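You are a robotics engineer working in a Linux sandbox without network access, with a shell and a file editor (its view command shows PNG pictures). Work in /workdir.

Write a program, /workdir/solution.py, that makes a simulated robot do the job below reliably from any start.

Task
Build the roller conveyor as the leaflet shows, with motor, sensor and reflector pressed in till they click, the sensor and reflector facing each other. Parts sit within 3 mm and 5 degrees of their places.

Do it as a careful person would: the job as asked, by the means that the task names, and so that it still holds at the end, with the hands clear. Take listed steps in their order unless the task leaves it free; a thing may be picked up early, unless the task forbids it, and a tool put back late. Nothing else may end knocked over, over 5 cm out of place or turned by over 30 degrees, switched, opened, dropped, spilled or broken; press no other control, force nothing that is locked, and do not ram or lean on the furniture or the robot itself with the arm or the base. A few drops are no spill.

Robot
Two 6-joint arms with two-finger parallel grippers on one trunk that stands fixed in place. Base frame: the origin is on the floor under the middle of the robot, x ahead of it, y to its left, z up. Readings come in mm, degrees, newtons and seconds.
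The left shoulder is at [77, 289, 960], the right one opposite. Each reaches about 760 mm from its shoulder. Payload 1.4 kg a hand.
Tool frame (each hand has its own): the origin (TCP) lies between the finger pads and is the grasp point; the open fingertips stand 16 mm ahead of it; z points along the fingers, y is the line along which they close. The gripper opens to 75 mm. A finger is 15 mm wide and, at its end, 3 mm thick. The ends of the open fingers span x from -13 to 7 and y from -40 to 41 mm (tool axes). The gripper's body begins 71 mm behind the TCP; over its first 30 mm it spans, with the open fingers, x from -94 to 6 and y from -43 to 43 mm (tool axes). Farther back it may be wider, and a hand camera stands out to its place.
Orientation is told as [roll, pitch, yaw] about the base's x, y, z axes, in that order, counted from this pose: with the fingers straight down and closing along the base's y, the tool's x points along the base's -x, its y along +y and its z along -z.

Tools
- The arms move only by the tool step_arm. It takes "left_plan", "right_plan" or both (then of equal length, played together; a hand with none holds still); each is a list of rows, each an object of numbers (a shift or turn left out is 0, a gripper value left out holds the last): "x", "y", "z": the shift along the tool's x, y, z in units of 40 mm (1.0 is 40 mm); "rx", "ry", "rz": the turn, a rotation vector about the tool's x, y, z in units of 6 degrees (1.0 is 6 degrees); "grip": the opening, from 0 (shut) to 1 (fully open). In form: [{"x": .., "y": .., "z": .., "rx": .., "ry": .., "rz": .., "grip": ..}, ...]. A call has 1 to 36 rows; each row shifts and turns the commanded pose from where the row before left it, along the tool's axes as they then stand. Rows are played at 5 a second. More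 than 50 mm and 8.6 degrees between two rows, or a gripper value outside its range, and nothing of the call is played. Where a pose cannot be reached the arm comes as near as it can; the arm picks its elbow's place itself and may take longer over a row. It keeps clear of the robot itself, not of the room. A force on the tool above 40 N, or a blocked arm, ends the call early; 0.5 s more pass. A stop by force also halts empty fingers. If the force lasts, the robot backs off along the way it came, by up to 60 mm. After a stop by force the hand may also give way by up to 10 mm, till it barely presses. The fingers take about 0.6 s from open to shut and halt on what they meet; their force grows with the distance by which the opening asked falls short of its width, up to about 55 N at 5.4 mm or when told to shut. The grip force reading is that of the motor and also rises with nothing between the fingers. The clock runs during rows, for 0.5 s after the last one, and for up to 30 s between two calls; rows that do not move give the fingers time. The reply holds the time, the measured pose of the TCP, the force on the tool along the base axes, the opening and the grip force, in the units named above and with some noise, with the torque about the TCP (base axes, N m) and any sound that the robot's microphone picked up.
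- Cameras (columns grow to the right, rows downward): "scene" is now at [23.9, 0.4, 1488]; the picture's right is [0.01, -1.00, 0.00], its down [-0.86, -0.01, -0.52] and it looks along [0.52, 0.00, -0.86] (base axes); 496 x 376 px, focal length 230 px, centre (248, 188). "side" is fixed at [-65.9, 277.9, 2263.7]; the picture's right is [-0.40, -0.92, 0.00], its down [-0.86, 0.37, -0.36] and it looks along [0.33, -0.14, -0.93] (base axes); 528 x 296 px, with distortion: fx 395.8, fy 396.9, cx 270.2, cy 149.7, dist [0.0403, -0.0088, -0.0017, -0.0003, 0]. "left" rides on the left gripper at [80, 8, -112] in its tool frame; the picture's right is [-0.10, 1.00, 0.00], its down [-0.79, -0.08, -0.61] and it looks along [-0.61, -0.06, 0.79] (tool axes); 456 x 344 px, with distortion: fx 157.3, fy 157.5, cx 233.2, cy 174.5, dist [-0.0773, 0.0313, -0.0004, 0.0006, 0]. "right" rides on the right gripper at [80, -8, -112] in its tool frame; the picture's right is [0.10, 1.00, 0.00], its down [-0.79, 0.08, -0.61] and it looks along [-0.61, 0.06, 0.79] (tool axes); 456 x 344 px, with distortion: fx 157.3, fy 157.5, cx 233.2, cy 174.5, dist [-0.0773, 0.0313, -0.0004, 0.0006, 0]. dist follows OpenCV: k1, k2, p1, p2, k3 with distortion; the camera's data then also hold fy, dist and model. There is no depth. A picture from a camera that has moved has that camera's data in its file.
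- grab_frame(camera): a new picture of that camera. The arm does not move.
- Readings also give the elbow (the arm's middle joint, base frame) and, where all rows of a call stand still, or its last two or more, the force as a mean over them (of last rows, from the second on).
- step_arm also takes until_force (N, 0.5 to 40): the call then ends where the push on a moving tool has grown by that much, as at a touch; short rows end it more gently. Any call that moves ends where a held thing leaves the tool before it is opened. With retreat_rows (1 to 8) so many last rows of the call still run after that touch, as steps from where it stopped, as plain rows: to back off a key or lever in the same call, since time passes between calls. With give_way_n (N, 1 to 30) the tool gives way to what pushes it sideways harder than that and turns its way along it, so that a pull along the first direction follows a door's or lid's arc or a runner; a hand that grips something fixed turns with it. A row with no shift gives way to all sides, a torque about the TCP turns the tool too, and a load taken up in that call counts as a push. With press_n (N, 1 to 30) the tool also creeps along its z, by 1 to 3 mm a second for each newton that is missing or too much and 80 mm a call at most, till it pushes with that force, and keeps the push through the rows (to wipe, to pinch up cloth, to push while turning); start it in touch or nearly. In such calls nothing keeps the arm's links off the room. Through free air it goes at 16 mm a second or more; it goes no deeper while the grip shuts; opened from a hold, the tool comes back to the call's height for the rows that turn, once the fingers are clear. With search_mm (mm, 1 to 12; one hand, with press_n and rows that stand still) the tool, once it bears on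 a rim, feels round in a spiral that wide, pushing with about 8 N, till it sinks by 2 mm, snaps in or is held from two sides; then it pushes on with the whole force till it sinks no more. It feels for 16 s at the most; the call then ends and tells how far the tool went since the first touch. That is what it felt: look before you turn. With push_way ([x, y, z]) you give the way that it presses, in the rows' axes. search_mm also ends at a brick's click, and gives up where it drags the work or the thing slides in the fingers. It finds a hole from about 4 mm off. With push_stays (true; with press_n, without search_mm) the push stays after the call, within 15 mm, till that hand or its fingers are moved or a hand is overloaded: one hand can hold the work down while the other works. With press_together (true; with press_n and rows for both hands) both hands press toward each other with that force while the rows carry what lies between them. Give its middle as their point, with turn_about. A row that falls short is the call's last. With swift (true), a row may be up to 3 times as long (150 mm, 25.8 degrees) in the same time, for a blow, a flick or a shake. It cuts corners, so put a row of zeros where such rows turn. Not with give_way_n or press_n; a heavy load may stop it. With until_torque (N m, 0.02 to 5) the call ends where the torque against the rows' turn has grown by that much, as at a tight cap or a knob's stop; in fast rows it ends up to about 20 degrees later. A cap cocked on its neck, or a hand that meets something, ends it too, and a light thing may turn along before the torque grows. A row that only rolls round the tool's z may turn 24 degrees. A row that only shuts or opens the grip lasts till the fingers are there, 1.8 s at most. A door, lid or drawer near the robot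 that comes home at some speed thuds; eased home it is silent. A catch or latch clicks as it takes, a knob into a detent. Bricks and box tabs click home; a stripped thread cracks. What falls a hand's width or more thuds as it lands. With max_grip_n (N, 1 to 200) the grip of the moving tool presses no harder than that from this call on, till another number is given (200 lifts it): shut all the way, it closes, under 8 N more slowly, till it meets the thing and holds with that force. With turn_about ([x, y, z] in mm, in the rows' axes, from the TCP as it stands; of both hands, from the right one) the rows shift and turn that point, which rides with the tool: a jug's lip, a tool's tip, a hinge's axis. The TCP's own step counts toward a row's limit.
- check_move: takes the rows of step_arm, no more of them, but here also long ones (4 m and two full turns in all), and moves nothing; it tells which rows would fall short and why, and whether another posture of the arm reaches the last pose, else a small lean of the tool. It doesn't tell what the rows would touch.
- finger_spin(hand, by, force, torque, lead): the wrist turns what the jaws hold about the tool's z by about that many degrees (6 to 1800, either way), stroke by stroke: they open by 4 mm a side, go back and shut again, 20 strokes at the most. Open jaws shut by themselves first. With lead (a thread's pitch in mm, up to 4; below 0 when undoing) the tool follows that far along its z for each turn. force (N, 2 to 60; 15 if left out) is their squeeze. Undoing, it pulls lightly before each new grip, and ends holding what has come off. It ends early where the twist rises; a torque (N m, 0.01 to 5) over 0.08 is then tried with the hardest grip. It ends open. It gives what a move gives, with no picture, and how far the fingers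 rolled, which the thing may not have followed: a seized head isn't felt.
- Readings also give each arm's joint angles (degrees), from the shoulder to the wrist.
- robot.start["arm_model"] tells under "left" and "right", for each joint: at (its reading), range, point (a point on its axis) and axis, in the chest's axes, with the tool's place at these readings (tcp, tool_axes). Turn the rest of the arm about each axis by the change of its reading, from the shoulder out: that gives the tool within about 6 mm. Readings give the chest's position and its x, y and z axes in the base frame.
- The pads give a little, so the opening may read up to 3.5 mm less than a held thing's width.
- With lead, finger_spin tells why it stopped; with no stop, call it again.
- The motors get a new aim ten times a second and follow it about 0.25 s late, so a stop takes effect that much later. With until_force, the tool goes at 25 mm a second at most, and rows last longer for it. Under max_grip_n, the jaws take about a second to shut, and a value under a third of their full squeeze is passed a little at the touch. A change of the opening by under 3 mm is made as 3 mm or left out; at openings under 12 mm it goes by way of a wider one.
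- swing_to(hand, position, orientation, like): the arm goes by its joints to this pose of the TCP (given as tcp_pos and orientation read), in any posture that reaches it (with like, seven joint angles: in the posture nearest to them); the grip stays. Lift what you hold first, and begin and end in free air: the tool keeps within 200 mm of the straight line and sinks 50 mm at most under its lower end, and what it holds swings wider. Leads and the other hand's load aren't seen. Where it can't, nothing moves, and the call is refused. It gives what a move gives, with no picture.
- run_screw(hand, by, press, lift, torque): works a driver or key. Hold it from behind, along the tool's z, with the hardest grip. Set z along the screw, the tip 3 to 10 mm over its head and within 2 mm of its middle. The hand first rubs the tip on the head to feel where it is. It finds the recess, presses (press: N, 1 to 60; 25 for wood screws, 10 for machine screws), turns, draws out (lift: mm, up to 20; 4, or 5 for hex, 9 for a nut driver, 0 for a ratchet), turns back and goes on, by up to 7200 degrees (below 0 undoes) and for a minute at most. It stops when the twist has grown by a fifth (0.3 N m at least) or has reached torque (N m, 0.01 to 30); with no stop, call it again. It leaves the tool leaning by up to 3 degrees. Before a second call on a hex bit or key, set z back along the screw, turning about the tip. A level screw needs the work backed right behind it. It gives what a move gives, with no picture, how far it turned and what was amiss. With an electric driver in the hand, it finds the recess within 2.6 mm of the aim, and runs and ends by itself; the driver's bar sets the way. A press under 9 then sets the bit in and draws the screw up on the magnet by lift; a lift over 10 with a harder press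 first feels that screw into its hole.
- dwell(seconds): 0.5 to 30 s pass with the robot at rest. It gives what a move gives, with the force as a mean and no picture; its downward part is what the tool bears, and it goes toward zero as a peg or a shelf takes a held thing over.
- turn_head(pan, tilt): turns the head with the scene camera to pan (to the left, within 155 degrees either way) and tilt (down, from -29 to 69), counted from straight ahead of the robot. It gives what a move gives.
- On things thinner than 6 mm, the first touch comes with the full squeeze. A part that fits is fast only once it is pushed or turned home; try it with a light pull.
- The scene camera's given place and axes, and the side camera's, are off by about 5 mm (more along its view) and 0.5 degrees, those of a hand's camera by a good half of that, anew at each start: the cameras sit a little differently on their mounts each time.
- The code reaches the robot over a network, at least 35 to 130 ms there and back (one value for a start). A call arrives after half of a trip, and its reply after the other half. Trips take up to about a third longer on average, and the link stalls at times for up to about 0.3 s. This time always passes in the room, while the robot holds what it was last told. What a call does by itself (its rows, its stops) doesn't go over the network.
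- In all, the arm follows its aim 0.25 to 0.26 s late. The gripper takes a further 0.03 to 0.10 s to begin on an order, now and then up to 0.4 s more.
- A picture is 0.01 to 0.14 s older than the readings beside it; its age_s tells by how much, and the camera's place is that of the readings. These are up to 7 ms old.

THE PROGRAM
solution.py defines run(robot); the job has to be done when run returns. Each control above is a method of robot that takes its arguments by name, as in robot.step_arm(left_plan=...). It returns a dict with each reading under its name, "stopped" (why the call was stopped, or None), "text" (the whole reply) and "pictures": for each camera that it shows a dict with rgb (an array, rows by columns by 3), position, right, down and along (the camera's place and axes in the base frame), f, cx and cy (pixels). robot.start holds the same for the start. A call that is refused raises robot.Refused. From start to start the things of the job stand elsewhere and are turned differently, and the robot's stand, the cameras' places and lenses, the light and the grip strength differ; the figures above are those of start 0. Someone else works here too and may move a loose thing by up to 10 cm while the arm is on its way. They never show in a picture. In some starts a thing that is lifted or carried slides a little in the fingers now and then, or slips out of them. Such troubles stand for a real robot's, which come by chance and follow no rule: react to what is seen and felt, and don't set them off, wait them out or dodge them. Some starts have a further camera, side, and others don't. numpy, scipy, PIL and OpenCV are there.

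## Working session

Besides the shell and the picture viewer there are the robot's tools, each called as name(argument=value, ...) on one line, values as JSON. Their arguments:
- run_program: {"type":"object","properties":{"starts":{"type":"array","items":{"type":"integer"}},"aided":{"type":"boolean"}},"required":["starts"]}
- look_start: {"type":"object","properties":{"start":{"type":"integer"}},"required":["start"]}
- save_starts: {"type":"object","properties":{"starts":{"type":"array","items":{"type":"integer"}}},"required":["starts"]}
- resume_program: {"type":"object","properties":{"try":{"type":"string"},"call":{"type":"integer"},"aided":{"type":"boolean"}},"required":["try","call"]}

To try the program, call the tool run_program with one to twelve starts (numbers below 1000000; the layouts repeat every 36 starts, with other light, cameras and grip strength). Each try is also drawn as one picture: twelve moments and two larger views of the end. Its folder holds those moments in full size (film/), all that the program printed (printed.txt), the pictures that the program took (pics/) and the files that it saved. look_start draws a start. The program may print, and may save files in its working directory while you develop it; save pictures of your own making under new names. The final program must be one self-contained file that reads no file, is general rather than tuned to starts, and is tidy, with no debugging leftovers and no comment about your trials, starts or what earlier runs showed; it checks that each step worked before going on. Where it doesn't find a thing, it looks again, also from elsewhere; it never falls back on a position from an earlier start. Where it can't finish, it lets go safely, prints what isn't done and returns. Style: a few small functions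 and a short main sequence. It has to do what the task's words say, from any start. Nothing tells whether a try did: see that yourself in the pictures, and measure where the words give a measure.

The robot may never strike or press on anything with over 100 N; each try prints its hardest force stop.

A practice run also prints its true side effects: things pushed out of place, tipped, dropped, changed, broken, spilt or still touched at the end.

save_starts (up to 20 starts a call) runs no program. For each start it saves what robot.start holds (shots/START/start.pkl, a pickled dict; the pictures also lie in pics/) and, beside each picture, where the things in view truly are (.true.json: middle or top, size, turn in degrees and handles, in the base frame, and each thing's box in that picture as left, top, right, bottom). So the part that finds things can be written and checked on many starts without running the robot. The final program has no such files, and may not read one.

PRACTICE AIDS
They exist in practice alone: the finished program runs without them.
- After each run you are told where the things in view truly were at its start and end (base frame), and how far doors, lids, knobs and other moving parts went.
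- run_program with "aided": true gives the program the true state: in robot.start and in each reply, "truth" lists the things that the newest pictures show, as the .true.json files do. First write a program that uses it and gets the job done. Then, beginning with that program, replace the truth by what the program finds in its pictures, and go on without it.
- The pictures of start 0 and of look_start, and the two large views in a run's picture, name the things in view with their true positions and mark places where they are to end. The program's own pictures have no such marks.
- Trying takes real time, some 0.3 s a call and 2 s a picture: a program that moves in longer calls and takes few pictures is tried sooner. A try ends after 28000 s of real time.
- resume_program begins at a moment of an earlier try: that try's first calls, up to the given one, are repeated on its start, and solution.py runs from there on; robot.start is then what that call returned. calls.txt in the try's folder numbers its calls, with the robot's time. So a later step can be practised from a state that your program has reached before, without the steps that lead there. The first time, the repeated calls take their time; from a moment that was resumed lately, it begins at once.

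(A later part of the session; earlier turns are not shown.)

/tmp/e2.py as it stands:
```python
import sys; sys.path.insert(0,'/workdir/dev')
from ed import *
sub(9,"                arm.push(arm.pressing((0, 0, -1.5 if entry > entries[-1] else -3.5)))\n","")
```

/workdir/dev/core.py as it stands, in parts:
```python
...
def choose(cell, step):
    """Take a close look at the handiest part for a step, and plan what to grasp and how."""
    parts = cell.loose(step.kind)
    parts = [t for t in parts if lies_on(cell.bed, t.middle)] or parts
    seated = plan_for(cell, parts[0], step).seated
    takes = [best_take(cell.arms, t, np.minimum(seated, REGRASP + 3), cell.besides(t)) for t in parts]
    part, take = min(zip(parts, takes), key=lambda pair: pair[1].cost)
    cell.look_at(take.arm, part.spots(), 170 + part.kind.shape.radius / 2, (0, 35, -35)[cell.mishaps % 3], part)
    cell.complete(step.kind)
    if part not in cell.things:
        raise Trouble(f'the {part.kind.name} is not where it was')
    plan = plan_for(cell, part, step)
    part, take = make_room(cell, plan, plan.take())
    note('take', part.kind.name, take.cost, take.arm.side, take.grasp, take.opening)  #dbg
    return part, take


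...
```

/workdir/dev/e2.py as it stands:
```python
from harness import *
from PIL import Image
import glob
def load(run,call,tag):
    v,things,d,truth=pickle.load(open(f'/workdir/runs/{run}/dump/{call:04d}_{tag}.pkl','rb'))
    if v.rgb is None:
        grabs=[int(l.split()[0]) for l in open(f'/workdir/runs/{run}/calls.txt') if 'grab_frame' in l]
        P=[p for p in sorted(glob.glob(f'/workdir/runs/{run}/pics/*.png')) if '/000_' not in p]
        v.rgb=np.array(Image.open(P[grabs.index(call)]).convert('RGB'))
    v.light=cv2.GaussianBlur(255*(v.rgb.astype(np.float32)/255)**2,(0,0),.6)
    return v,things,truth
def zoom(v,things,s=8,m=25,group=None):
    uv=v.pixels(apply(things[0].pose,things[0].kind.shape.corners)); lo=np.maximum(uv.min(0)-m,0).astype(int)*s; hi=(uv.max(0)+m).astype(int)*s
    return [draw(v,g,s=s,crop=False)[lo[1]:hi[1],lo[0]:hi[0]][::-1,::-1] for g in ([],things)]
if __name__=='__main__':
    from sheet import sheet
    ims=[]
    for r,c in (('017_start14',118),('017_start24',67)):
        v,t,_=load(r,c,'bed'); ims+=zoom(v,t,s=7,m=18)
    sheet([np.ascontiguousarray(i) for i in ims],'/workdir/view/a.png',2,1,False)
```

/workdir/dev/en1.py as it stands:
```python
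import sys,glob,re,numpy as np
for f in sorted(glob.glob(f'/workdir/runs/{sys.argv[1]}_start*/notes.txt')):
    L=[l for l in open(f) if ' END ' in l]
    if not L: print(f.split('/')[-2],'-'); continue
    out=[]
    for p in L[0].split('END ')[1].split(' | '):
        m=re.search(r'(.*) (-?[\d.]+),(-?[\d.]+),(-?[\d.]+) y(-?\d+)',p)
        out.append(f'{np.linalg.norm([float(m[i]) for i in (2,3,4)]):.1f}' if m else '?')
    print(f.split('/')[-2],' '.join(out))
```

run_program(starts=[138,134,112,144,145,147,149,150,151,152,154,155], aided=true)

```text
start 138: the program ran to its end; ended at 1820 s after 901 calls; force stops 0; side effects: none; picture: runs/036_start138/film.png
truly, at the start (base frame, mm): conveyor bed middle [369.0, 29.0, 752.0], turned -92.0 degrees; side frame middle [387.0, 465.0, 775.0], turned 98.0 degrees; guide rail middle [219.0, 295.0, 748.0], turned -96.0 degrees; side frame middle [515.0, 460.0, 775.0], turned 99.0 degrees; guide rail middle [302.0, 421.0, 748.0], turned -85.0 degrees; drive roller middle [610.0, -232.0, 751.0], turned 27.0 degrees; steel roller middle [329.0, -426.0, 751.0], turned -69.0 degrees; steel roller middle [196.0, -218.0, 751.0], turned 165.0 degrees; steel roller middle [203.0, 85.0, 751.0], turned 163.0 degrees; steel roller middle [557.0, -441.0, 751.0], turned -90.0 degrees; end stop middle [594.0, -336.0, 770.0], turned -61.0 degrees; gear motor middle [204.0, -66.0, 754.0], turned -29.0 degrees; light sensor middle [423.0, -218.0, 800.0], turned -102.0 degrees; reflector middle [409.0, -281.0, 800.0], turned -102.0 degrees; roller cradle middle [315.0, -245.0, 746.0], turned -90.0 degrees; post stand middle [416.0, -250.0, 749.0], turned -102.0 degrees
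truly, at the end (base frame, mm): conveyor bed middle [369.0, 29.0, 752.0], turned -92.0 degrees; side frame middle [311.0, 31.0, 786.0], turned -92.0 degrees; guide rail middle [322.0, 30.0, 817.0], turned 88.0 degrees; side frame middle [427.0, 27.0, 786.0], turned 88.0 degrees; guide rail middle [415.0, 28.0, 817.0], turned 88.0 degrees; drive roller middle [371.0, 109.0, 796.0], turned 88.0 degrees; steel roller middle [368.0, 69.0, 796.0], turned -92.0 degrees; steel roller middle [367.0, -51.0, 796.0], turned 88.0 degrees; steel roller middle [366.0, -11.0, 796.0], turned 88.0 degrees; steel roller middle [367.0, 29.0, 796.0], turned -92.0 degrees; end stop middle [364.0, -77.0, 807.0], turned -92.0 degrees; gear motor middle [380.0, 108.0, 768.0], turned -92.0 degrees; light sensor middle [280.0, -8.0, 803.0], turned -93.0 degrees; reflector middle [455.0, -15.0, 803.0], turned -92.0 degrees; roller cradle middle [315.0, -245.0, 746.0], turned -90.0 degrees; post stand middle [415.0, -250.0, 749.0], turned -102.0 degrees
built 249

start 134: the program ran to its end; ended at 1737 s after 845 calls; force stops 0; side effects: none; picture: runs/036_start134/film.png
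truly, at the start (base frame, mm): conveyor bed middle [341.0, 115.0, 752.0], turned 151.0 degrees; side frame middle [388.0, 446.0, 775.0], turned -85.0 degrees; guide rail middle [226.0, 436.0, 748.0], turned -71.0 degrees; side frame middle [569.0, 485.0, 775.0], turned -33.0 degrees; guide rail middle [315.0, 408.0, 748.0], turned -93.0 degrees; drive roller middle [341.0, -239.0, 759.0], turned -85.0 degrees; steel roller middle [437.0, -421.0, 751.0], turned -22.0 degrees; steel roller middle [330.0, -107.0, 759.0], turned -85.0 degrees; steel roller middle [204.0, -210.0, 751.0], turned 34.0 degrees; steel roller middle [337.0, -195.0, 759.0], turned -85.0 degrees; end stop middle [463.0, -324.0, 770.0], turned -111.0 degrees; gear motor middle [222.0, -107.0, 754.0], turned -155.0 degrees; light sensor middle [534.0, -168.0, 800.0], turned -86.0 degrees; reflector middle [538.0, -233.0, 800.0], turned -86.0 degrees; roller cradle middle [337.0, -193.0, 746.0], turned -85.0 degrees; post stand middle [536.0, -201.0, 749.0], turned -86.0 degrees
truly, at the end (base frame, mm): conveyor bed middle [341.0, 115.0, 752.0], turned 151.0 degrees; side frame middle [313.0, 64.0, 786.0], turned -29.0 degrees; guide rail middle [363.0, 155.0, 817.0], turned 151.0 degrees; side frame middle [369.0, 165.0, 786.0], turned 151.0 degrees; guide rail middle [318.0, 74.0, 817.0], turned 150.0 degrees; drive roller middle [410.0, 75.0, 796.0], turned -29.0 degrees; steel roller middle [376.0, 96.0, 796.0], turned -29.0 degrees; steel roller middle [306.0, 135.0, 796.0], turned 151.0 degrees; steel roller middle [271.0, 153.0, 796.0], turned 151.0 degrees; steel roller middle [341.0, 114.0, 796.0], turned -29.0 degrees; end stop middle [248.0, 166.0, 807.0], turned -29.0 degrees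; gear motor middle [407.0, 69.0, 768.0], turned 151.0 degrees; light sensor middle [349.0, 211.0, 803.0], turned 151.0 degrees; reflector middle [263.0, 58.0, 803.0], turned 151.0 degrees; roller cradle middle [337.0, -199.0, 746.0], turned -85.0 degrees
built 242

start 112: the program ran to its end; ended at 2479 s after 1281 calls; force stops 1, the hardest at 40 N; side effects: none; picture: runs/036_start112/film.png
truly, at the start (base frame, mm): conveyor bed middle [512.0, 184.0, 752.0], turned -95.0 degrees; side frame middle [479.0, 522.0, 775.0], turned -91.0 degrees; guide rail middle [334.0, 362.0, 748.0], turned -79.0 degrees; side frame middle [609.0, 537.0, 775.0], turned -93.0 degrees; guide rail middle [533.0, 515.0, 748.0], turned -96.0 degrees; drive roller middle [514.0, -340.0, 751.0], turned 40.0 degrees; steel roller middle [415.0, -234.0, 759.0], turned -90.0 degrees; steel roller middle [415.0, -58.0, 759.0], turned -90.0 degrees; steel roller middle [306.0, -76.0, 751.0], turned -135.0 degrees; steel roller middle [415.0, -146.0, 759.0], turned -90.0 degrees; end stop middle [562.0, -250.0, 770.0], turned -104.0 degrees; gear motor middle [573.0, -26.0, 754.0], turned 61.0 degrees; light sensor middle [560.0, -109.0, 800.0], turned -83.0 degrees; reflector middle [567.0, -174.0, 800.0], turned -83.0 degrees; roller cradle middle [415.0, -145.0, 746.0], turned -90.0 degrees; post stand middle [563.0, -142.0, 749.0], turned -83.0 degrees
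truly, at the end (base frame, mm): conveyor bed middle [512.0, 184.0, 752.0], turned -95.0 degrees; side frame middle [570.0, 178.0, 786.0], turned 85.0 degrees; guide rail middle [558.0, 180.0, 817.0], turned -95.0 degrees; side frame middle [454.0, 189.0, 786.0], turned -95.0 degrees; guide rail middle [465.0, 187.0, 817.0], turned 85.0 degrees; drive roller middle [520.0, 263.0, 796.0], turned -95.0 degrees; steel roller middle [513.0, 183.0, 796.0], turned -95.0 degrees; steel roller middle [510.0, 144.0, 796.0], turned -95.0 degrees; steel roller middle [517.0, 223.0, 796.0], turned -95.0 degrees; steel roller middle [506.0, 103.0, 796.0], turned -95.0 degrees; end stop middle [502.0, 78.0, 807.0], turned -95.0 degrees; gear motor middle [527.0, 263.0, 768.0], turned -95.0 degrees; light sensor middle [421.0, 152.0, 803.0], turned -95.0 degrees; reflector middle [596.0, 136.0, 803.0], turned -96.0 degrees
built 281

start 144: the program ran to its end; ended at 1765 s after 886 calls; force stops 0; side effects: none; picture: runs/036_start144/film.png
truly, at the start (base frame, mm): conveyor bed middle [445.0, -1.0, 752.0], turned -85.0 degrees; side frame middle [452.0, 310.0, 775.0], turned -82.0 degrees; guide rail middle [287.0, 340.0, 748.0], turned 55.0 degrees; side frame middle [644.0, 374.0, 775.0], turned 116.0 degrees; guide rail middle [385.0, 346.0, 748.0], turned -90.0 degrees; drive roller middle [475.0, -486.0, 751.0], turned 98.0 degrees; steel roller middle [258.0, -290.0, 751.0], turned -180.0 degrees; steel roller middle [286.0, -128.0, 751.0], turned 167.0 degrees; steel roller middle [373.0, -249.0, 759.0], turned -90.0 degrees; steel roller middle [571.0, -265.0, 751.0], turned 166.0 degrees; end stop middle [385.0, -441.0, 770.0],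 turned -96.0 degrees; gear motor middle [641.0, -377.0, 754.0], turned -37.0 degrees; light sensor middle [493.0, -261.0, 800.0], turned -83.0 degrees; reflector middle [500.0, -325.0, 800.0], turned -83.0 degrees; roller cradle middle [373.0, -292.0, 746.0], turned -90.0 degrees; post stand middle [496.0, -293.0, 749.0], turned -83.0 degrees
truly, at the end (base frame, mm): conveyor bed middle [445.0, -1.0, 752.0], turned -85.0 degrees; side frame middle [503.0, 3.0, 786.0], turned 95.0 degrees; guide rail middle [491.0, 3.0, 817.0], turned -84.0 degrees; side frame middle [388.0, -7.0, 786.0], turned -85.0 degrees; guide rail middle [399.0, -6.0, 817.0], turned 96.0 degrees; drive roller middle [437.0, 77.0, 796.0], turned 95.0 degrees; steel roller middle [445.0, -2.0, 796.0], turned 95.0 degrees; steel roller middle [440.0, 38.0, 796.0], turned 95.0 degrees; steel roller middle [453.0, -81.0, 796.0], turned -85.0 degrees; steel roller middle [447.0, -42.0, 796.0], turned 95.0 degrees; end stop middle [455.0, -107.0, 807.0], turned -85.0 degrees; gear motor middle [446.0, 79.0, 768.0], turned -85.0 degrees; light sensor middle [362.0, -49.0, 803.0], turned -85.0 degrees; reflector middle [536.0, -34.0, 803.0], turned -85.0 degrees; roller cradle middle [373.0, -293.0, 746.0], turned -90.0 degrees; post stand middle [492.0, -293.0, 749.0], turned -84.0 degrees
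built 219

start 145: the program ran to its end; ended at 1896 s after 932 calls; force stops 0; side effects: none; picture: runs/036_start145/film.png
truly, at the start (base frame, mm): conveyor bed middle [348.0, 99.0, 752.0], turned 172.0 degrees; side frame middle [405.0, 369.0, 775.0], turned -85.0 degrees; guide rail middle [231.0, 402.0, 748.0], turned -79.0 degrees; side frame middle [592.0, 405.0, 775.0], turned 31.0 degrees; guide rail middle [284.0, 374.0, 748.0], turned -93.0 degrees; drive roller middle [296.0, -331.0, 759.0], turned -95.0 degrees; steel roller middle [478.0, -445.0, 751.0], turned -160.0 degrees; steel roller middle [352.0, -71.0, 751.0], turned -100.0 degrees; steel roller middle [191.0, -189.0, 751.0], turned 16.0 degrees; steel roller middle [420.0, -451.0, 751.0], turned -179.0 degrees; end stop middle [597.0, -336.0, 770.0], turned -125.0 degrees; gear motor middle [545.0, -232.0, 754.0], turned 54.0 degrees; light sensor middle [449.0, -193.0, 800.0], turned -104.0 degrees; reflector middle [433.0, -256.0, 800.0], turned -104.0 degrees; roller cradle middle [300.0, -286.0, 746.0], turned -95.0 degrees; post stand middle [440.0, -225.0, 749.0], turned -104.0 degrees
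truly, at the end (base frame, mm): conveyor bed middle [348.0, 99.0, 752.0], turned 172.0 degrees; side frame middle [340.0, 41.0, 786.0], turned -8.0 degrees; guide rail middle [354.0, 145.0, 817.0], turned -7.0 degrees; side frame middle [356.0, 156.0, 786.0], turned 172.0 degrees; guide rail middle [342.0, 53.0, 817.0], turned 173.0 degrees; drive roller middle [427.0, 87.0, 796.0], turned -8.0 degrees; steel roller middle [348.0, 97.0, 796.0], turned -8.0 degrees; steel roller middle [308.0, 102.0, 796.0], turned -8.0 degrees; steel roller middle [268.0, 108.0, 796.0], turned 172.0 degrees; steel roller middle [388.0, 93.0, 796.0], turned -8.0 degrees; end stop middle [243.0, 114.0, 807.0], turned -8.0 degrees; gear motor middle [427.0, 80.0, 768.0], turned 173.0 degrees; light sensor middle [320.0, 191.0, 803.0], turned 172.0 degrees; reflector middle [297.0, 17.0, 803.0], turned 172.0 degrees; roller cradle middle [300.0, -286.0, 746.0], turned -95.0 degrees
built 289

start 147: the program ran to its end; ended at 1619 s after 829 calls; force stops 0; side effects: none; picture: runs/036_start147/film.png
truly, at the start (base frame, mm): conveyor bed middle [438.0, 58.0, 752.0], turned -89.0 degrees; side frame middle [426.0, 386.0, 775.0], turned -93.0 degrees; guide rail middle [464.0, 234.0, 748.0], turned 3.0 degrees; side frame middle [695.0, 440.0, 775.0], turned 142.0 degrees; guide rail middle [294.0, 328.0, 748.0], turned -66.0 degrees; drive roller middle [378.0, -270.0, 759.0], turned -88.0 degrees; steel roller middle [335.0, -402.0, 751.0], turned -70.0 degrees; steel roller middle [266.0, 169.0, 751.0], turned -140.0 degrees; steel roller middle [276.0, -167.0, 751.0], turned 162.0 degrees; steel roller middle [530.0, -447.0, 751.0], turned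 -131.0 degrees; end stop middle [623.0, -333.0, 770.0], turned -68.0 degrees; gear motor middle [282.0, -24.0, 754.0], turned -11.0 degrees; light sensor middle [526.0, -222.0, 800.0], turned -95.0 degrees; reflector middle [519.0, -287.0, 800.0], turned -95.0 degrees; roller cradle middle [377.0, -224.0, 746.0], turned -88.0 degrees; post stand middle [522.0, -255.0, 749.0], turned -95.0 degrees
truly, at the end (base frame, mm): conveyor bed middle [438.0, 58.0, 752.0], turned -89.0 degrees; side frame middle [496.0, 59.0, 786.0], turned 92.0 degrees; guide rail middle [484.0, 58.0, 817.0], turned -88.0 degrees; side frame middle [380.0, 56.0, 786.0], turned -89.0 degrees; guide rail middle [392.0, 56.0, 817.0], turned -89.0 degrees; drive roller middle [435.0, 138.0, 796.0], turned -89.0 degrees; steel roller middle [442.0, -23.0, 796.0], turned -89.0 degrees; steel roller middle [438.0, 97.0, 796.0], turned -89.0 degrees; steel roller middle [441.0, 17.0, 796.0], turned 91.0 degrees; steel roller middle [440.0, 57.0, 796.0], turned -89.0 degrees; end stop middle [439.0, -48.0, 807.0], turned -89.0 degrees; gear motor middle [444.0, 138.0, 768.0], turned -88.0 degrees; light sensor middle [352.0, 16.0, 803.0], turned -89.0 degrees; reflector middle [527.0, 20.0, 803.0], turned -89.0 degrees; roller cradle middle [377.0, -225.0, 746.0], turned -88.0 degrees
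built 218

start 149: the program ran to its end; ended at 1710 s after 929 calls; force stops 0; side effects: none; picture: runs/036_start149/film.png
truly, at the start (base frame, mm): conveyor bed middle [372.0, 32.0, 752.0], turned 168.0 degrees; side frame middle [441.0, 319.0, 775.0], turned -88.0 degrees; guide rail middle [355.0, 397.0, 748.0], turned 78.0 degrees; side frame middle [590.0, 417.0, 775.0], turned 67.0 degrees; guide rail middle [275.0, 311.0, 748.0], turned 76.0 degrees; drive roller middle [527.0, -507.0, 751.0], turned -10.0 degrees; steel roller middle [316.0, -452.0, 751.0], turned 119.0 degrees; steel roller middle [497.0, -176.0, 751.0], turned -54.0 degrees; steel roller middle [355.0, -237.0, 759.0], turned -89.0 degrees; steel roller middle [250.0, -277.0, 751.0], turned 168.0 degrees; end stop middle [571.0, -407.0, 770.0], turned -81.0 degrees; gear motor middle [648.0, -335.0, 754.0], turned -173.0 degrees; light sensor middle [510.0, -271.0, 800.0], turned -101.0 degrees; reflector middle [496.0, -335.0, 800.0], turned -101.0 degrees; roller cradle middle [355.0, -280.0, 746.0], turned -89.0 degrees; conveyor leaflet middle [699.0, -32.0, 873.0], turned -80.0 degrees
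truly, at the end (base frame, mm): conveyor bed middle [372.0, 32.0, 752.0], turned 168.0 degrees; side frame middle [360.0, -25.0, 786.0], turned -12.0 degrees; guide rail middle [362.0, -13.0, 817.0], turned -12.0 degrees; side frame middle [384.0, 89.0, 786.0], turned 168.0 degrees; guide rail middle [381.0, 78.0, 817.0], turned -12.0 degrees; drive roller middle [450.0, 15.0, 796.0], turned 168.0 degrees; steel roller middle [372.0, 30.0, 796.0], turned 168.0 degrees; steel roller middle [412.0, 25.0, 796.0], turned -12.0 degrees; steel roller middle [294.0, 47.0, 796.0], turned -12.0 degrees; steel roller middle [333.0, 39.0, 796.0], turned 168.0 degrees; end stop middle [268.0, 53.0, 807.0], turned -12.0 degrees; gear motor middle [449.0, 8.0, 768.0], turned 167.0 degrees; light sensor middle [351.0, 125.0, 803.0], turned 168.0 degrees; reflector middle [315.0, -46.0, 803.0], turned 168.0 degrees; roller cradle middle [355.0, -280.0, 746.0], turned -89.0 degrees
built 205

start 150: the program ran to its end; ended at 2065 s after 1107 calls; force stops 0; side effects: none; picture: runs/036_start150/film.png
truly, at the start (base frame, mm): conveyor bed middle [377.0, 101.0, 752.0], turned -92.0 degrees; side frame middle [393.0, 442.0, 775.0], turned -96.0 degrees; guide rail middle [259.0, 358.0, 748.0], turned 78.0 degrees; side frame middle [569.0, 455.0, 775.0], turned 27.0 degrees; guide rail middle [192.0, 504.0, 748.0], turned 82.0 degrees; drive roller middle [242.0, -130.0, 751.0], turned -173.0 degrees; steel roller middle [315.0, -284.0, 759.0], turned -90.0 degrees; steel roller middle [202.0, 10.0, 751.0], turned 28.0 degrees; steel roller middle [608.0, -168.0, 751.0], turned -8.0 degrees; steel roller middle [430.0, -406.0, 751.0], turned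 -93.0 degrees; end stop middle [409.0, -342.0, 770.0], turned -87.0 degrees; gear motor middle [389.0, -116.0, 754.0], turned -56.0 degrees; light sensor middle [465.0, -161.0, 800.0], turned -83.0 degrees; reflector middle [471.0, -225.0, 800.0], turned -83.0 degrees; roller cradle middle [315.0, -195.0, 746.0], turned -90.0 degrees; post stand middle [468.0, -193.0, 749.0], turned -83.0 degrees
truly, at the end (base frame, mm): conveyor bed middle [377.0, 101.0, 752.0], turned -92.0 degrees; side frame middle [435.0, 99.0, 786.0], turned 88.0 degrees; guide rail middle [330.0, 103.0, 817.0], turned -92.0 degrees; side frame middle [319.0, 103.0, 786.0], turned -92.0 degrees; guide rail middle [423.0, 100.0, 817.0], turned -92.0 degrees; drive roller middle [379.0, 181.0, 796.0], turned -92.0 degrees; steel roller middle [376.0, 101.0, 796.0], turned -92.0 degrees; steel roller middle [373.0, 21.0, 796.0], turned 88.0 degrees; steel roller middle [375.0, 61.0, 796.0], turned -92.0 degrees; steel roller middle [379.0, 141.0, 796.0], turned -92.0 degrees; end stop middle [374.0, -5.0, 807.0], turned -92.0 degrees; gear motor middle [388.0, 180.0, 768.0], turned -91.0 degrees; light sensor middle [288.0, 63.0, 803.0], turned -92.0 degrees; reflector middle [464.0, 58.0, 803.0], turned -92.0 degrees; roller cradle middle [315.0, -196.0, 746.0], turned -90.0 degrees
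built 247

start 151: the program ran to its end; ended at 1745 s after 848 calls; force stops 0; side effects: none; picture: runs/036_start151/film.png
truly, at the start (base frame, mm): conveyor bed middle [468.0, 194.0, 752.0], turned -2.0 degrees; side frame middle [499.0, 461.0, 775.0], turned -89.0 degrees; guide rail middle [412.0, 429.0, 748.0], turned 88.0 degrees; side frame middle [694.0, 501.0, 775.0], turned -176.0 degrees; guide rail middle [306.0, 535.0, 748.0], turned 100.0 degrees; drive roller middle [329.0, -168.0, 751.0], turned -4.0 degrees; steel roller middle [279.0, -96.0, 751.0], turned -7.0 degrees; steel roller middle [639.0, -360.0, 751.0], turned 25.0 degrees; steel roller middle [530.0, -338.0, 751.0], turned -139.0 degrees; steel roller middle [668.0, -237.0, 751.0], turned -161.0 degrees; end stop middle [544.0, -228.0, 770.0], turned -104.0 degrees; gear motor middle [351.0, 20.0, 754.0], turned 142.0 degrees; light sensor middle [575.0, -79.0, 800.0], turned -112.0 degrees; reflector middle [550.0, -139.0, 800.0], turned -112.0 degrees; roller cradle middle [415.0, -145.0, 746.0], turned -90.0 degrees
truly, at the end (base frame, mm): conveyor bed middle [468.0, 194.0, 752.0], turned -2.0 degrees; side frame middle [470.0, 252.0, 786.0], turned 178.0 degrees; guide rail middle [470.0, 240.0, 817.0], turned -2.0 degrees; side frame middle [465.0, 136.0, 786.0], turned -2.0 degrees; guide rail middle [466.0, 148.0, 817.0], turned -2.0 degrees; drive roller middle [388.0, 196.0, 796.0], turned -2.0 degrees; steel roller middle [428.0, 195.0, 796.0], turned -2.0 degrees; steel roller middle [507.0, 194.0, 796.0], turned 178.0 degrees; steel roller middle [468.0, 192.0, 796.0], turned -2.0 degrees; steel roller middle [547.0, 191.0, 796.0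], turned 178.0 degrees; end stop middle [401.0, -345.0, 770.0], turned -89.0 degrees; gear motor middle [388.0, 205.0, 768.0], turned -3.0 degrees; light sensor middle [575.0, -79.0, 800.0], turned -112.0 degrees; reflector middle [550.0, -139.0, 800.0], turned -112.0 degrees; roller cradle middle [415.0, -145.0, 746.0], turned -90.0 degrees; post stand middle [562.0, -109.0, 749.0], turned -112.0 degrees
not finished: 10 too many troubles

start 152: the program ran to its end; ended at 2242 s after 1060 calls; force stops 0; side effects: none; picture: runs/036_start152/film.png
truly, at the start (base frame, mm): conveyor bed middle [431.0, 117.0, 752.0], turned 92.0 degrees; side frame middle [452.0, 419.0, 775.0], turned -87.0 degrees; guide rail middle [356.0, 455.0, 748.0], turned -78.0 degrees; side frame middle [529.0, 452.0, 775.0], turned -85.0 degrees; guide rail middle [257.0, 407.0, 748.0], turned 95.0 degrees; drive roller middle [377.0, -215.0, 759.0], turned -79.0 degrees; steel roller middle [373.0, -411.0, 751.0], turned -110.0 degrees; steel roller middle [252.0, -107.0, 751.0], turned 157.0 degrees; steel roller middle [360.0, -128.0, 759.0], turned -79.0 degrees; steel roller middle [588.0, -406.0, 751.0], turned 111.0 degrees; end stop middle [635.0, -282.0, 770.0], turned -80.0 degrees; gear motor middle [270.0, -223.0, 754.0], turned 127.0 degrees; light sensor middle [520.0, -82.0, 800.0], turned -113.0 degrees; reflector middle [494.0, -141.0, 800.0], turned -113.0 degrees; roller cradle middle [368.0, -170.0, 746.0], turned -79.0 degrees; post stand middle [507.0, -111.0, 749.0], turned -113.0 degrees
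truly, at the end (base frame, mm): conveyor bed middle [431.0, 117.0, 752.0], turned 92.0 degrees; side frame middle [488.0, 119.0, 786.0], turned 92.0 degrees; guide rail middle [476.0, 119.0, 817.0], turned 92.0 degrees; side frame middle [373.0, 116.0, 786.0], turned -88.0 degrees; guide rail middle [384.0, 117.0, 817.0], turned -88.0 degrees; drive roller middle [433.0, 37.0, 796.0], turned -88.0 degrees; steel roller middle [431.0, 77.0, 796.0], turned -88.0 degrees; steel roller middle [430.0, 198.0, 796.0], turned -88.0 degrees; steel roller middle [431.0, 158.0, 796.0], turned -88.0 degrees; steel roller middle [430.0, 117.0, 796.0], turned 92.0 degrees; end stop middle [426.0, 224.0, 807.0], turned 92.0 degrees; gear motor middle [425.0, 37.0, 768.0], turned 91.0 degrees; light sensor middle [517.0, 160.0, 803.0], turned 92.0 degrees; reflector middle [342.0, 155.0, 803.0], turned 92.0 degrees
built 329

start 154: the program ran to its end; ended at 1901 s after 983 calls; force stops 0; side effects: none; picture: runs/036_start154/film.png
truly, at the start (base frame, mm): conveyor bed middle [403.0, 130.0, 752.0], turned -9.0 degrees; side frame middle [566.0, 505.0, 775.0], turned 14.0 degrees; guide rail middle [306.0, 374.0, 748.0], turned -78.0 degrees; side frame middle [678.0, 398.0, 775.0], turned 167.0 degrees; guide rail middle [382.0, 431.0, 748.0], turned -96.0 degrees; drive roller middle [368.0, -210.0, 759.0], turned -102.0 degrees; steel roller middle [422.0, -369.0, 751.0], turned -69.0 degrees; steel roller middle [248.0, -68.0, 751.0], turned -4.0 degrees; steel roller middle [386.0, -123.0, 759.0], turned -102.0 degrees; steel roller middle [269.0, -346.0, 751.0], turned -89.0 degrees; end stop middle [619.0, -180.0, 770.0], turned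 -93.0 degrees; gear motor middle [566.0, -234.0, 754.0], turned -72.0 degrees; light sensor middle [489.0, -98.0, 800.0], turned -84.0 degrees; reflector middle [494.0, -163.0, 800.0], turned -84.0 degrees; roller cradle middle [377.0, -165.0, 746.0], turned -102.0 degrees; post stand middle [491.0, -131.0, 749.0], turned -84.0 degrees
truly, at the end (base frame, mm): conveyor bed middle [403.0, 130.0, 752.0], turned -9.0 degrees; side frame middle [393.0, 72.0, 786.0], turned -9.0 degrees; guide rail middle [395.0, 84.0, 817.0], turned 171.0 degrees; side frame middle [412.0, 187.0, 786.0], turned 171.0 degrees; guide rail middle [411.0, 176.0, 817.0], turned 171.0 degrees; drive roller middle [324.0, 143.0, 796.0], turned -9.0 degrees; steel roller middle [402.0, 128.0, 796.0], turned -9.0 degrees; steel roller middle [364.0, 136.0, 796.0], turned -9.0 degrees; steel roller middle [442.0, 121.0, 796.0], turned -9.0 degrees; steel roller middle [482.0, 116.0, 796.0], turned -9.0 degrees; end stop middle [507.0, 112.0, 807.0], turned -9.0 degrees; gear motor middle [326.0, 151.0, 768.0], turned -10.0 degrees; light sensor middle [429.0, 37.0, 803.0], turned -10.0 degrees; reflector middle [457.0, 210.0, 803.0], turned -9.0 degrees
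built 261

start 155: the program ran to its end; ended at 493 s after 221 calls; force stops 0; side effects: none; picture: runs/036_start155/film.png
truly, at the start (base frame, mm): conveyor bed middle [432.0, 131.0, 752.0], turned -175.0 degrees; side frame middle [443.0, 404.0, 775.0], turned -90.0 degrees; guide rail middle [312.0, 452.0, 748.0], turned 87.0 degrees; side frame middle [631.0, 379.0, 775.0], turned 146.0 degrees; guide rail middle [356.0, 389.0, 748.0], turned -91.0 degrees; drive roller middle [348.0, -280.0, 759.0], turned -95.0 degrees; steel roller middle [502.0, -59.0, 751.0], turned -12.0 degrees; steel roller middle [446.0, -174.0, 751.0], turned 175.0 degrees; steel roller middle [330.0, -457.0, 751.0], turned 36.0 degrees; steel roller middle [387.0, -33.0, 751.0], turned -69.0 degrees; end stop middle [460.0, -397.0, 770.0], turned -113.0 degrees; gear motor middle [239.0, -211.0, 754.0], turned -76.0 degrees; light sensor middle [531.0, -219.0, 800.0], turned -87.0 degrees; reflector middle [533.0, -284.0, 800.0], turned -87.0 degrees; roller cradle middle [352.0, -235.0, 746.0], turned -95.0 degrees; post stand middle [532.0, -252.0, 749.0], turned -87.0 degrees
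truly, at the end (base frame, mm): conveyor bed middle [432.0, 131.0, 752.0], turned -175.0 degrees; side frame middle [443.0, 404.0, 775.0], turned -90.0 degrees; guide rail middle [312.0, 452.0, 748.0], turned 87.0 degrees; side frame middle [631.0, 379.0, 775.0], turned 146.0 degrees; guide rail middle [356.0, 389.0, 748.0], turned -91.0 degrees; drive roller middle [348.0, -280.0, 759.0], turned -95.0 degrees; steel roller middle [502.0, -59.0, 751.0], turned -12.0 degrees; steel roller middle [446.0, -174.0, 751.0], turned 175.0 degrees; steel roller middle [330.0, -457.0, 751.0], turned 36.0 degrees; steel roller middle [387.0, -33.0, 751.0], turned -69.0 degrees; end stop middle [460.0, -397.0, 770.0], turned -113.0 degrees; gear motor middle [221.0, -297.0, 754.0], turned -78.0 degrees; light sensor middle [531.0, -219.0, 800.0], turned -87.0 degrees; reflector middle [533.0, -284.0, 800.0], turned -87.0 degrees; roller cradle middle [352.0, -235.0, 746.0], turned -95.0 degrees; post stand middle [532.0, -252.0, 749.0], turned -87.0 degrees
not finished: 0 too many troubles
```

```bash
cd /workdir; python3 dev/en1.py 036; for f in runs/036_start*/notes.txt; do echo -n "$(echo $f | cut -d/ -f2 | cut -c10-): "; grep TROUBLE $f | awk '{n=$1; $1=$2=$3=""; print n $0}' | sed 's/the //g; s/is not where it was/gone/; s/is not in fingers as it should be/grip/; s/  */ /g' | tr '\n' ';' | cut -c1-330; echo; done; awk '$1>=100' runs/036_start155/notes.txt | grep -E " (take|TROUBLE|EVENT|gripped|detour|room) " | cut -c1-190 | head -20
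```

```text
036_start112 0.5 1.2 0.7 1.3 1.8 1.5 1.5 1.7 0.4 1.6 1.0 0.4 0.6
036_start134 0.4 0.7 0.3 1.6 0.5 1.1 0.7 0.9 1.1 0.5 0.8 0.6 0.7
036_start138 0.8 0.5 0.5 0.9 2.4 2.0 1.6 0.9 0.7 1.2 1.4 0.4 1.2
036_start144 0.7 1.3 1.0 2.0 1.8 1.0 1.9 1.1 0.4 1.1 1.0 1.3 0.9
036_start145 1.2 1.0 0.1 1.0 0.6 2.0 2.6 2.3 0.8 0.8 0.6 1.0 1.0
036_start147 1.1 0.5 1.1 1.6 1.3 2.3 2.5 2.8 0.9 1.3 1.1 1.4 0.7
036_start149 1.1 0.7 0.7 0.5 1.6 2.1 1.4 1.6 0.6 1.3 1.3 1.4 0.6
036_start150 0.8 0.5 0.5 0.9 0.7 1.0 0.7 1.2 0.7 1.1 0.9 1.2 0.5
036_start151 -
036_start152 0.5 1.1 0.5 0.9 1.4 1.0 1.7 2.1 1.9 1.1 1.8 0.7 1.2
036_start154 0.8 0.2 1.6 0.6 0.6 2.2 2.8 1.5 1.1 1.1 1.7 0.4 1.0
036_start155 -
112: 845 right arm was held up;

134: 110 right arm was held up;

138: 812 sensor gone;

144: 182 side frame gone;265 left arm does not reach;

145: 
147: 511 right arm was held up;

149: 
150: 1041 reflector does not go in;

151: 728 no way to grasp end stop;743 no way to grasp end stop;758 no way to grasp end stop;773 no way to grasp end stop;788 no way to grasp end stop;803 no way to grasp end stop;818 no way to grasp end stop;833 no way to grasp end stop;848 no way to grasp end stop;

152: 468 right arm was held up;625 steel roller gone;649 left arm was held up;673 steel roller gone;

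154: 452 right arm does not reach;

155: 106 motor gone;137 right arm was held up;149 right arm was held up;161 right arm was held up;173 right arm was held up;185 right arm was held up;197 right arm was held up;209 right arm was held up;221 right arm was held up;

100 229s room [14.09] [motor]
100 229s take motor 14.09 right 38 75.00
106 250s TROUBLE the motor is not where it was
136 312s EVENT step_arm [right hand out of reach, approached as far as the arm can: row 26 (row 26: the arm would meet the robot's body; short by 6.0 mm and 0.0 degrees)]
137 313s TROUBLE the right arm was held up
148 338s EVENT step_arm [right hand out of reach, approached as far as the arm can: row 26 (row 26: the arm would meet the robot's body; short by 6.0 mm and 0.0 degrees)]
149 339s TROUBLE the right arm was held up
160 364s EVENT step_arm [right hand out of reach, approached as far as the arm can: row 26 (row 26: the arm would meet the robot's body; short by 7.0 mm and 0.0 degrees)]
161 364s TROUBLE the right arm was held up
172 389s EVENT step_arm [right hand out of reach, approached as far as the arm can: row 26 (row 26: the arm would meet the robot's body; short by 7.0 mm and 0.0 degrees)]
173 390s TROUBLE the right arm was held up
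184 415s EVENT step_arm [right hand out of reach, approached as far as the arm can: row 26 (row 26: the arm would meet the robot's body; short by 7.0 mm and 0.0 degrees)]
185 416s TROUBLE the right arm was held up
196 441s EVENT step_arm [right hand out of reach, approached as far as the arm can: row 26 (row 26: the arm would meet the robot's body; short by 7.0 mm and 0.0 degrees)]
197 442s TROUBLE the right arm was held up
208 467s EVENT step_arm [right hand out of reach, approached as far as the arm can: row 26 (row 26: the arm would meet the robot's body; short by 7.0 mm and 0.0 degrees)]
209 467s TROUBLE the right arm was held up
220 492s EVENT step_arm [right hand out of reach, approached as far as the arm can: row 26 (row 26: the arm would meet the robot's body; short by 6.0 mm and 0.0 degrees)]
221 493s TROUBLE the right arm was held up
```

```bash
cd /workdir; sed -n '/STEP 10/,$p' runs/036_start151/notes.txt | grep -E " (take|TROUBLE|EVENT|gripped|detour|draw|drawn|load|down) " | cut -c1-190 | head -24
```

```text
728 1465s take end stop inf left 0 None
728 1465s TROUBLE no way to grasp the end stop
743 1500s take end stop inf left 0 None
743 1500s TROUBLE no way to grasp the end stop
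758 1536s take end stop inf left 0 None
758 1536s TROUBLE no way to grasp the end stop
773 1570s take end stop inf left 0 None
773 1570s TROUBLE no way to grasp the end stop
788 1605s take end stop inf left 0 None
788 1605s TROUBLE no way to grasp the end stop
803 1640s take end stop inf left 0 None
803 1640s TROUBLE no way to grasp the end stop
818 1675s take end stop inf left 0 None
818 1675s TROUBLE no way to grasp the end stop
833 1709s take end stop inf left 0 None
833 1709s TROUBLE no way to grasp the end stop
848 1745s take end stop inf left 0 None
848 1745s TROUBLE no way to grasp the end stop
```

```bash
cd /workdir; for s in 147 154 145 138; do grep END runs/036_start$s/notes.txt | cut -d'|' -f2-8 | sed 's/,-0.[0-9] y-\?0 t[0-9]*//g'; grep -E " (slots|true) " runs/036_start$s/notes.txt | cut -c1-150 | tail -3; done
```

```text
  frame 0.0,0.5,-0.1 y1 t0 |  frame 1.0,-0.5 | roller -0.0,-1.6 | roller 1.0,0.7 | roller 1.0,2.0 | roller 1.0,2.3 | roller 1.1,2.6 
811 1582s bed [-0.9 -4.1 20.9 -5.9 -4.5 -0.7] true [41.6 93.3 70.7] err [-0.4 -0.3 1.7]
816 1591s bed [-0.2 -0.4 0.8 -0.3 -0.0 0.0] true [40.6 89.3 52.7] err [-0.6 -1.1 0.1]
824 1607s check True 0.73 0 [-1.4 -0.4 0.7 0.2 0.3 0.3] true [39.5 88.3 51.7] err [-0.1 0.9 1.0]
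  frame -0.0,0.2 |  frame -0.8,-1.4 | roller -0.1,0.5 | roller 0.5,-0.2 | roller -0.7,-2.1 | roller -0.1,-2.8 | roller 0.2,-1.5 
965 1863s bed [-2.6 1.4 19.8 -3.3 4.5 0.3] true [45.2 85.1 69.7] err [-0.8 1.4 1.9]
970 1872s bed [-0.2 -0.8 1.7 -0.3 -0.2 0.0] true [41.8 87.6 52.7] err [-2.3 0.7 1.0]
979 1891s check True 0.59 0 [0.1 -0.1 -0.1 -1.0 -0.3 2.6] true [40.8 87.5 51.7] err [0.0 0.7 0.2]
  frame -0.1,1.0 |  frame 0.0,-0.1 | roller 0.1,0.9 | roller -0.4,0.4 | roller -0.3,2.0 | roller 0.0,2.6 | roller 0.5,2.2 
914 1858s bed [-0.2 0.5 18.9 4.1 3.6 2.1] true [35.5 84.8 67.7] err [1.3 0.1 2.9]
919 1869s bed [0.2 0.1 1.7 0.4 -0.1 -0.1] true [39.1 88.3 52.7] err [0.7 -0.4 1.0]
927 1885s check True 0.62 0 [0.2 -1.4 -0.1 -0.2 0.4 0.1] true [39.1 88.3 51.7] err [-0.4 -0.9 0.2]
  frame -0.0,0.5 |  frame 0.0,-0.5 | roller -0.0,-0.8 | roller 0.1,-2.4 | roller 0.1,-2.0 | roller 0.1,-1.6 | roller 0.0,0.8 
884 1785s bed [0.1 -4.0 18.4 -6.4 -4.3 0.2] true [42.9 90.6 68.7] err [-1.1 1.2 1.3]
889 1794s bed [-0.4 -0.1 0.7 0.0 0.7 0.3] true [41.0 86.5 52.7] err [-1.1 1.2 0.0]
896 1808s check True 0.52 0 [0.1 -1.3 0.0 -0.4 0.0 2.0] true [41.0 87.5 51.7] err [-2.0 0.4 0.3]
```

```bash
cd /workdir; awk '$1>=128 && $1<=137' runs/036_start155/notes.txt | cut -c1-150; awk '/^136 /{p=1} p{print; n++} n>42{exit}' runs/036_start155/trace.txt | cut -c1-130 | awk 'NR==1 || NR%3==0'; cat dev/rf1.py | head -30; sed -n 75,174p src/p2_arm.py
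```

```text
128 285s refresh cradle 0.73 1.00 1.45 off [-3.6 5.4 -0.8]
128 285s refresh drive roller 1.00 1.00 1.01 off [-4.4 5.9 1.2]
128 285s fallen [0 -0.03 -0.03 -0.08 -0.18 -0.20 -0.10 -0.21 -0.20 -0.22 0.25 -0.18 0.26 -0.04 -0.12 -0.05 0.22]
128 285s seek motor 0.26 ([221.0, -297.0, 754.0], -78.0, 90) [0.0 -0.1 1.0] off [-45.0 225.5 -7.5]
132 297s find motor 0.80 0.90 [217.8 -288.9 753.9] off [-3.2 8.0 -0.1]
135 306s refresh stand 0.86 1.18 1.85 off [-3.2 9.2 -0.2]
135 306s twins [1.20] [0] [1.20]
135 306s refresh sensor 0.95 0.95 0.99 off [-2.2 9.9 -2.2]
135 306s refresh steel roller 1.00 0.83 9.35 off [-5.0 8.4 0.1]
135 306s refresh reflector 0.95 1.01 1.72 off [-1.2 8.9 -0.2]
135 306s refresh steel roller 1.00 0.43 3.44 off [-12.3 7.6 -0.2]
135 306s spot [528.8 -242.8 743.8] stand 1
136 312s EVENT step_arm [right hand out of reach, approached as far as the arm can: row 26 (row 26: the arm would meet the robot's body; short by 6.0 
137 313s TROUBLE the right arm was held up
136 r 29 q 1.90 -20.30 44.79 -31.34 1.25 -2.11 lag -0.62 1.15 3.16 -3.59 -0.60 -0.42 bias 0.00 0.00 0.00 0.00 0.00 0.00 F [0.0, 1.
 [  6.9  39.3 -21.3 -34.1   1.7  -2.5]
 [  6.9  37.7 -26.2 -29.    1.7  -2.5]
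 [  6.4  37.3 -25.8 -27.5   1.7  -2.5]
 [  5.7  30.  -17.4 -28.8   1.7  -2.5]
 [  4.4  13.7   1.3 -28.9   0.9  -2.5]
 [  2.8  -5.2  22.9 -29.1   0.8  -2.5]
 [  1.6 -18.6  38.3 -29.2   0.6  -2.5]
 [  1.3 -22.9  43.2 -29.2   0.6  -2.5]
 [  1.3 -19.6  45.6 -32.1   0.6  -2.5]
 [  1.3 -19.2  47.9 -34.9   0.6  -2.5]
142 r 19 q 12.63 10.26 21.67 -39.71 1.68 -2.38 lag 0.77 -1.11 0.73 -0.59 0.27 -0.51 bias 0.00 0.00 0.00 0.00 0.00 0.00 F [4.7, 0.3
[[  7.1  39.3 -20.4 -35.    1.4  -2.6]
 [  7.1  37.8 -24.5 -31.    1.4  -2.6]
 [  7.1  37.7 -27.8 -27.6   1.4  -2.6]
from e2 import *
import re,sys
np.set_printoptions(linewidth=200,suppress=True)
def refusals(run):
    N={int(l.split()[0]):l for l in open(f'/workdir/runs/{run}/notes.txt') if "robot's body" in l}
    T=open(f'/workdir/runs/{run}/trace.txt').read()
    for m in re.finditer(r'^(\d+) ([lr]) \d+ q ([^\n]*?) lag[^\n]* w ([\d.]+)\n(\[\[.*?\]\])',T,re.S|re.M):
        if int(m[1]) in N:
            part=np.array([[float(x) for x in r.split()] for r in re.findall(r'\[([-\d. ]+)\]',m[5])]); row=int(re.search(r'row (\d+)',N[int(m[1])])[1])
            yield int(m[1]),m[2],np.array(m[3].split(),float),float(m[4]),part,row,re.search(r'short by ([\d.]+)',N[int(m[1])])[1]
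if __name__=='__main__':
  for run in sys.argv[1:]:
    cell,_,_=pickle.load(open(f'/workdir/runs/{run}/step0.pkl','rb'))
    for n,side,q,w,part,row,short in refusals(run):
        arm=cell.arms[side=='r']; tj=arm.true_joints(part); g=off_mount(arm,tj,np.full(len(part),w))
        balls = GUARDED[:, :4] + np.outer(GUARDED[:, 4]*w/2, [0, 1, 0, 0]); B=moved(arm.model.pose(part[row]),np.r_[balls,balls*[1,-1,1,1]]); c=clearance(B[:,None],[KEEP_OUT],0)
        print(n,side,short,'gaps',g[max(row-2,0):row+3].round(),'ball',c.argmin(),B[c.argmin()].round(),'q',part[row].round(),'wrist',arm.model.frames(part[row])[4,:3,3].round())
    steps = [0.5]
    while 2 * sum(steps) < way[-1]:
        steps.append(min(steps[-1] + 1.3, top))
    marks = np.cumsum(steps + steps[::-1] if way[-1] > 0.6 else [1])
    return list(np.array([np.interp(marks * way[-1] / marks[-1], way, joint) for joint in path.T]).T)


class Drive:
    """Moves one arm's joints, as they are read. Friction makes each joint trail its aim by a band."""

    def __init__(self, robot, side):
        self.robot, self.side = robot, side
        self.model = Chain(robot.start, side)
        self.q = self.reading = self.aim = self.model.joints(robot.start[side + '_joint angles'])
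        self.read(robot.start)
        self.bias = np.zeros(6)      # the middle of the band, from the reading
        self.clicked = False
        self.lost = False            # after a stop the aim is known only roughly

    def read(self, reply):
        roll, pitch, yaw = reply[self.side + '_orientation']
        T = shift(*reply[self.side + '_tcp_pos']) @ turn('z', yaw) @ turn('y', pitch) @ turn('x', roll) @ DOWN
        rough, fine = self.model.joints(reply[self.side + '_joint angles']), self.model.solve(T)
        self.accept(fine if np.abs(fine - rough).max() < 0.3 else rough)
        self.width = reply[self.side + '_grip_width']

    def accept(self, reading):
        self.reading, self.q = reading, np.clip(self.q, reading - PLAY, reading + PLAY)

    @property
    def band(self):
        reach = norm(self.model.frames(self.q)[3, :2, 3] - self.model.base[:2])
        return np.array([0.47, np.interp(reach, (270, 490), (0.95, 1.5)), 0.7, 0.62, 0.6, 0.5])

    def grip(self, opening):
        self.play([self.aim] * 2, opening)

    def relax(self):
        """Stop pushing."""
        self.play(np.linspace(self.aim, self.q + self.bias, 3)[1:])

    def bend(self, force, point):
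        """How far the joints' springs bend when a point that rides with the tool pushes with this force."""
        return np.degrees(self.model.levers(self.q, apply(self.model.pose(self.q), point[None])[0])[:, :3] @ force / STIFFNESS)

    def push(self, *bends):
        """Press on what the tool touches, by aiming each joint beyond its place."""
        aims = self.q + self.bias + bends + np.clip(3 * np.array(bends), -self.band, self.band)
        self.play([*np.linspace(self.aim, aims[0], 5)[1:], *aims, aims[-1]])

    def swing(self, q):
        """Go to these joints through free air; afterwards the aim is known exactly."""
        T = self.model.pose(q) @ DOWN
        angles = np.degrees([np.arctan2(T[2, 1], T[2, 2]), -np.arcsin(T[2, 0]), np.arctan2(T[1, 0], T[0, 0])])
        like = np.insert(q * self.model.sign + Chain.REFERENCE, 2, 0).tolist()
        with contextlib.suppress(self.robot.Refused):
            self.read(self.robot.swing_to(hand=self.side, position=T[:3, 3].tolist(), orientation=angles.tolist(), like=like))
            self.aim, self.bias, self.lost = q, np.zeros(6), False

    def play(self, aims, opening=None):
        """Send the aim through these joint vectors, one row each or more where a step is too long."""
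        rows, last = [], self.aim
        for aim in np.clip(aims, self.model.low + 1, self.model.high - 1):
            poses = self.model.pose(np.linspace(last, aim, 9))
            mm, degrees = 8 * np.max([gap(A, B) for A, B in zip(poses, poses[1:])], 0)
            count = int(max(mm / 45, degrees / 8, np.abs(aim - last).max() / 9)) + 1
            rows += list(np.linspace(last, aim, count + 1)[1:])
            last = aim
        for first in range(0, len(rows), 36):
            part = np.array([self.aim] + rows[first:first + 36])
            poses = self.model.pose(part)
            steps = [untwist(T) / np.repeat([40, np.radians(6)], 3) for T in inv(poses[:-1]) @ poses[1:]]
            plan = [dict(zip(('x', 'y', 'z', 'rx', 'ry', 'rz'), s.tolist())) for s in steps]
            if opening is not None:
                plan[0]['grip'] = float(opening) / 75
            reply = self.robot.step_arm(**{self.side + '_plan': plan})
            self.read(reply)
            self.aim = part[-1]
            self.clicked |= bool(re.search('heard:.*(snap|click)', reply['text']))
            trace(self, part, reply)  #dbg
            if reply['stopped']:
                self.aim, self.bias, self.lost = self.reading, np.zeros(6), True
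            elif 'out of reach' in reply['text']:
                self.lost = True
                self.swing(self.q + max(0, -62 - self.q[2]) * np.array([0, -0.5, 1, -0.5, 0, 0]))
            if reply['stopped'] or 'out of reach' in reply['text']:
                raise Trouble(f'the {self.side} arm was held up')

    def follow(self, path, opening=None, bend=None):
        """Lead the joints along a path, each aim ahead of its joint by the band. In free air, learn where that lies."""
        band, before, last, lead, aims = self.band, self.q, self.q, np.zeros(6), []
        for q in path:
            goes = np.abs(q - last) > [0.03, 0.04, 0.04, 0.06, 0.06, 0.08]
            lead, last = np.where(goes, np.sign(q - last) * band, lead), np.where(goes, q, last)
            aims.append(last + lead + self.bias + (0 if bend is None else bend))
        self.play(aims + aims[-1:], opening)
        if bend is None:
            ahead = self.aim - self.q
            went = ((self.q - before) * lead > 0) & (np.abs(self.q - before) > 0.1) & (np.abs(lead) >= band)
            self.bias = np.clip(self.bias + 0.4 * went * (ahead - lead - self.bias), ahead - 1.4 * band, ahead + 1.4 * band)
```

```bash
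cd /workdir/dev; for s in 147 154 145 138; do awk '$3=="slots"||$3=="true"' ../runs/036_start$s/notes.txt | cut -c1-150 | tail -4 | head -3; done; python3 rf1.py 036_start155 | head -2; for s in 112 134 147 152 154 144; do grep -E "EVENT.*(stopped|reach)" ../runs/036_start$s/notes.txt | cut -c1-200 | sed "s/^/$s: /"; done
```

```text
586 1186s slots 2.26 [-1.75 0.51 1.56 1.36 -4.17] true [-1.60 0.68 1.98 2.28 1.60] dist 148
586 1186s true -4.17 2.59 right 6 42.00
605 1216s slots 2.46 [-1.61 0.49 1.85 1.52 1.58] true [-1.60 0.68 1.98 2.28 1.59] dist 143
619 1229s slots 1.67 [-0.05 -0.14 -1.13] true [0.48 -0.17 -2.13] dist 188
676 1336s slots 1.96 [0.16 0.03 -1.04 -1.70] true [0.48 -0.17 -2.13 -2.79] dist 202
759 1502s slots 2.15 [-0.04 -0.11 -1.39 -1.37 -0.56] true [0.48 -0.17 -2.13 -2.79 -1.47] dist 216
553 1169s slots 2.06 [0.43 0.06 1.06] true [0.89 0.37 1.98] dist 160
606 1273s slots 2.58 [1.73 -0.27 0.91 1.67] true [0.89 0.37 1.98 2.60] dist 139
692 1457s slots 2.68 [0.93 0.16 1.39 1.52 0.09] true [0.89 0.37 1.98 2.60 2.22] dist 131
637 1322s slots 2.33 [-0.48 -1.64 -1.73 -1.31 -4.29] true [-0.79 -2.40 -2.00 -1.60 -2.20] dist 218
637 1322s true -4.29 2.05 right 6 42.00
662 1366s slots 2.39 [-0.54 -1.70 -1.32 -1.22 1.71] true [-0.79 -2.40 -2.00 -1.60 0.79] dist 146
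136 r 6.0 gaps [60. 60. 60. 58. 57.] ball 0 [ 116. -283. 1017.   20.] q [  1. -19.  47. -34.   1.  -2.] wrist [ 245. -296. 1076.]
148 r 6.0 gaps [60. 60. 60. 58. 57.] ball 0 [ 116. -283. 1017.   20.] q [  1. -19.  47. -34.   1.  -3.] wrist [ 245. -296. 1076.]
112: 845 1759s EVENT step_arm [stopped in row 1 (right hand): the force on the tool passed its limit at 40 N (the readings are from after the stop); the commanded pose is now the measured one]
112: 1207 2337s EVENT step_arm [heard: snap stopped in row 6 (right hand): the arm was blocked; the commanded pose is now the measured one]
134: 110 298s EVENT step_arm [stopped in row 7 (right hand): the held thing left the tool; the commanded pose is now the measured one]
147: 511 1051s EVENT step_arm [stopped in row 8 (right hand): the held thing left the tool; the commanded pose is now the measured one]
152: 467 999s EVENT step_arm [right hand out of reach, approached as far as the arm can: row 6 (row 6: the arm would meet the robot's body; short by 7.0 mm and 0.0 degrees)]
152: 648 1403s EVENT step_arm [left hand out of reach, approached as far as the arm can: row 6 (row 6: the arm would meet the robot's body; short by 6.0 mm and 0.0 degrees)]
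154: 974 1885s EVENT step_arm [heard: snap stopped in row 6 (left hand): the arm was blocked; the commanded pose is now the measured one]
```

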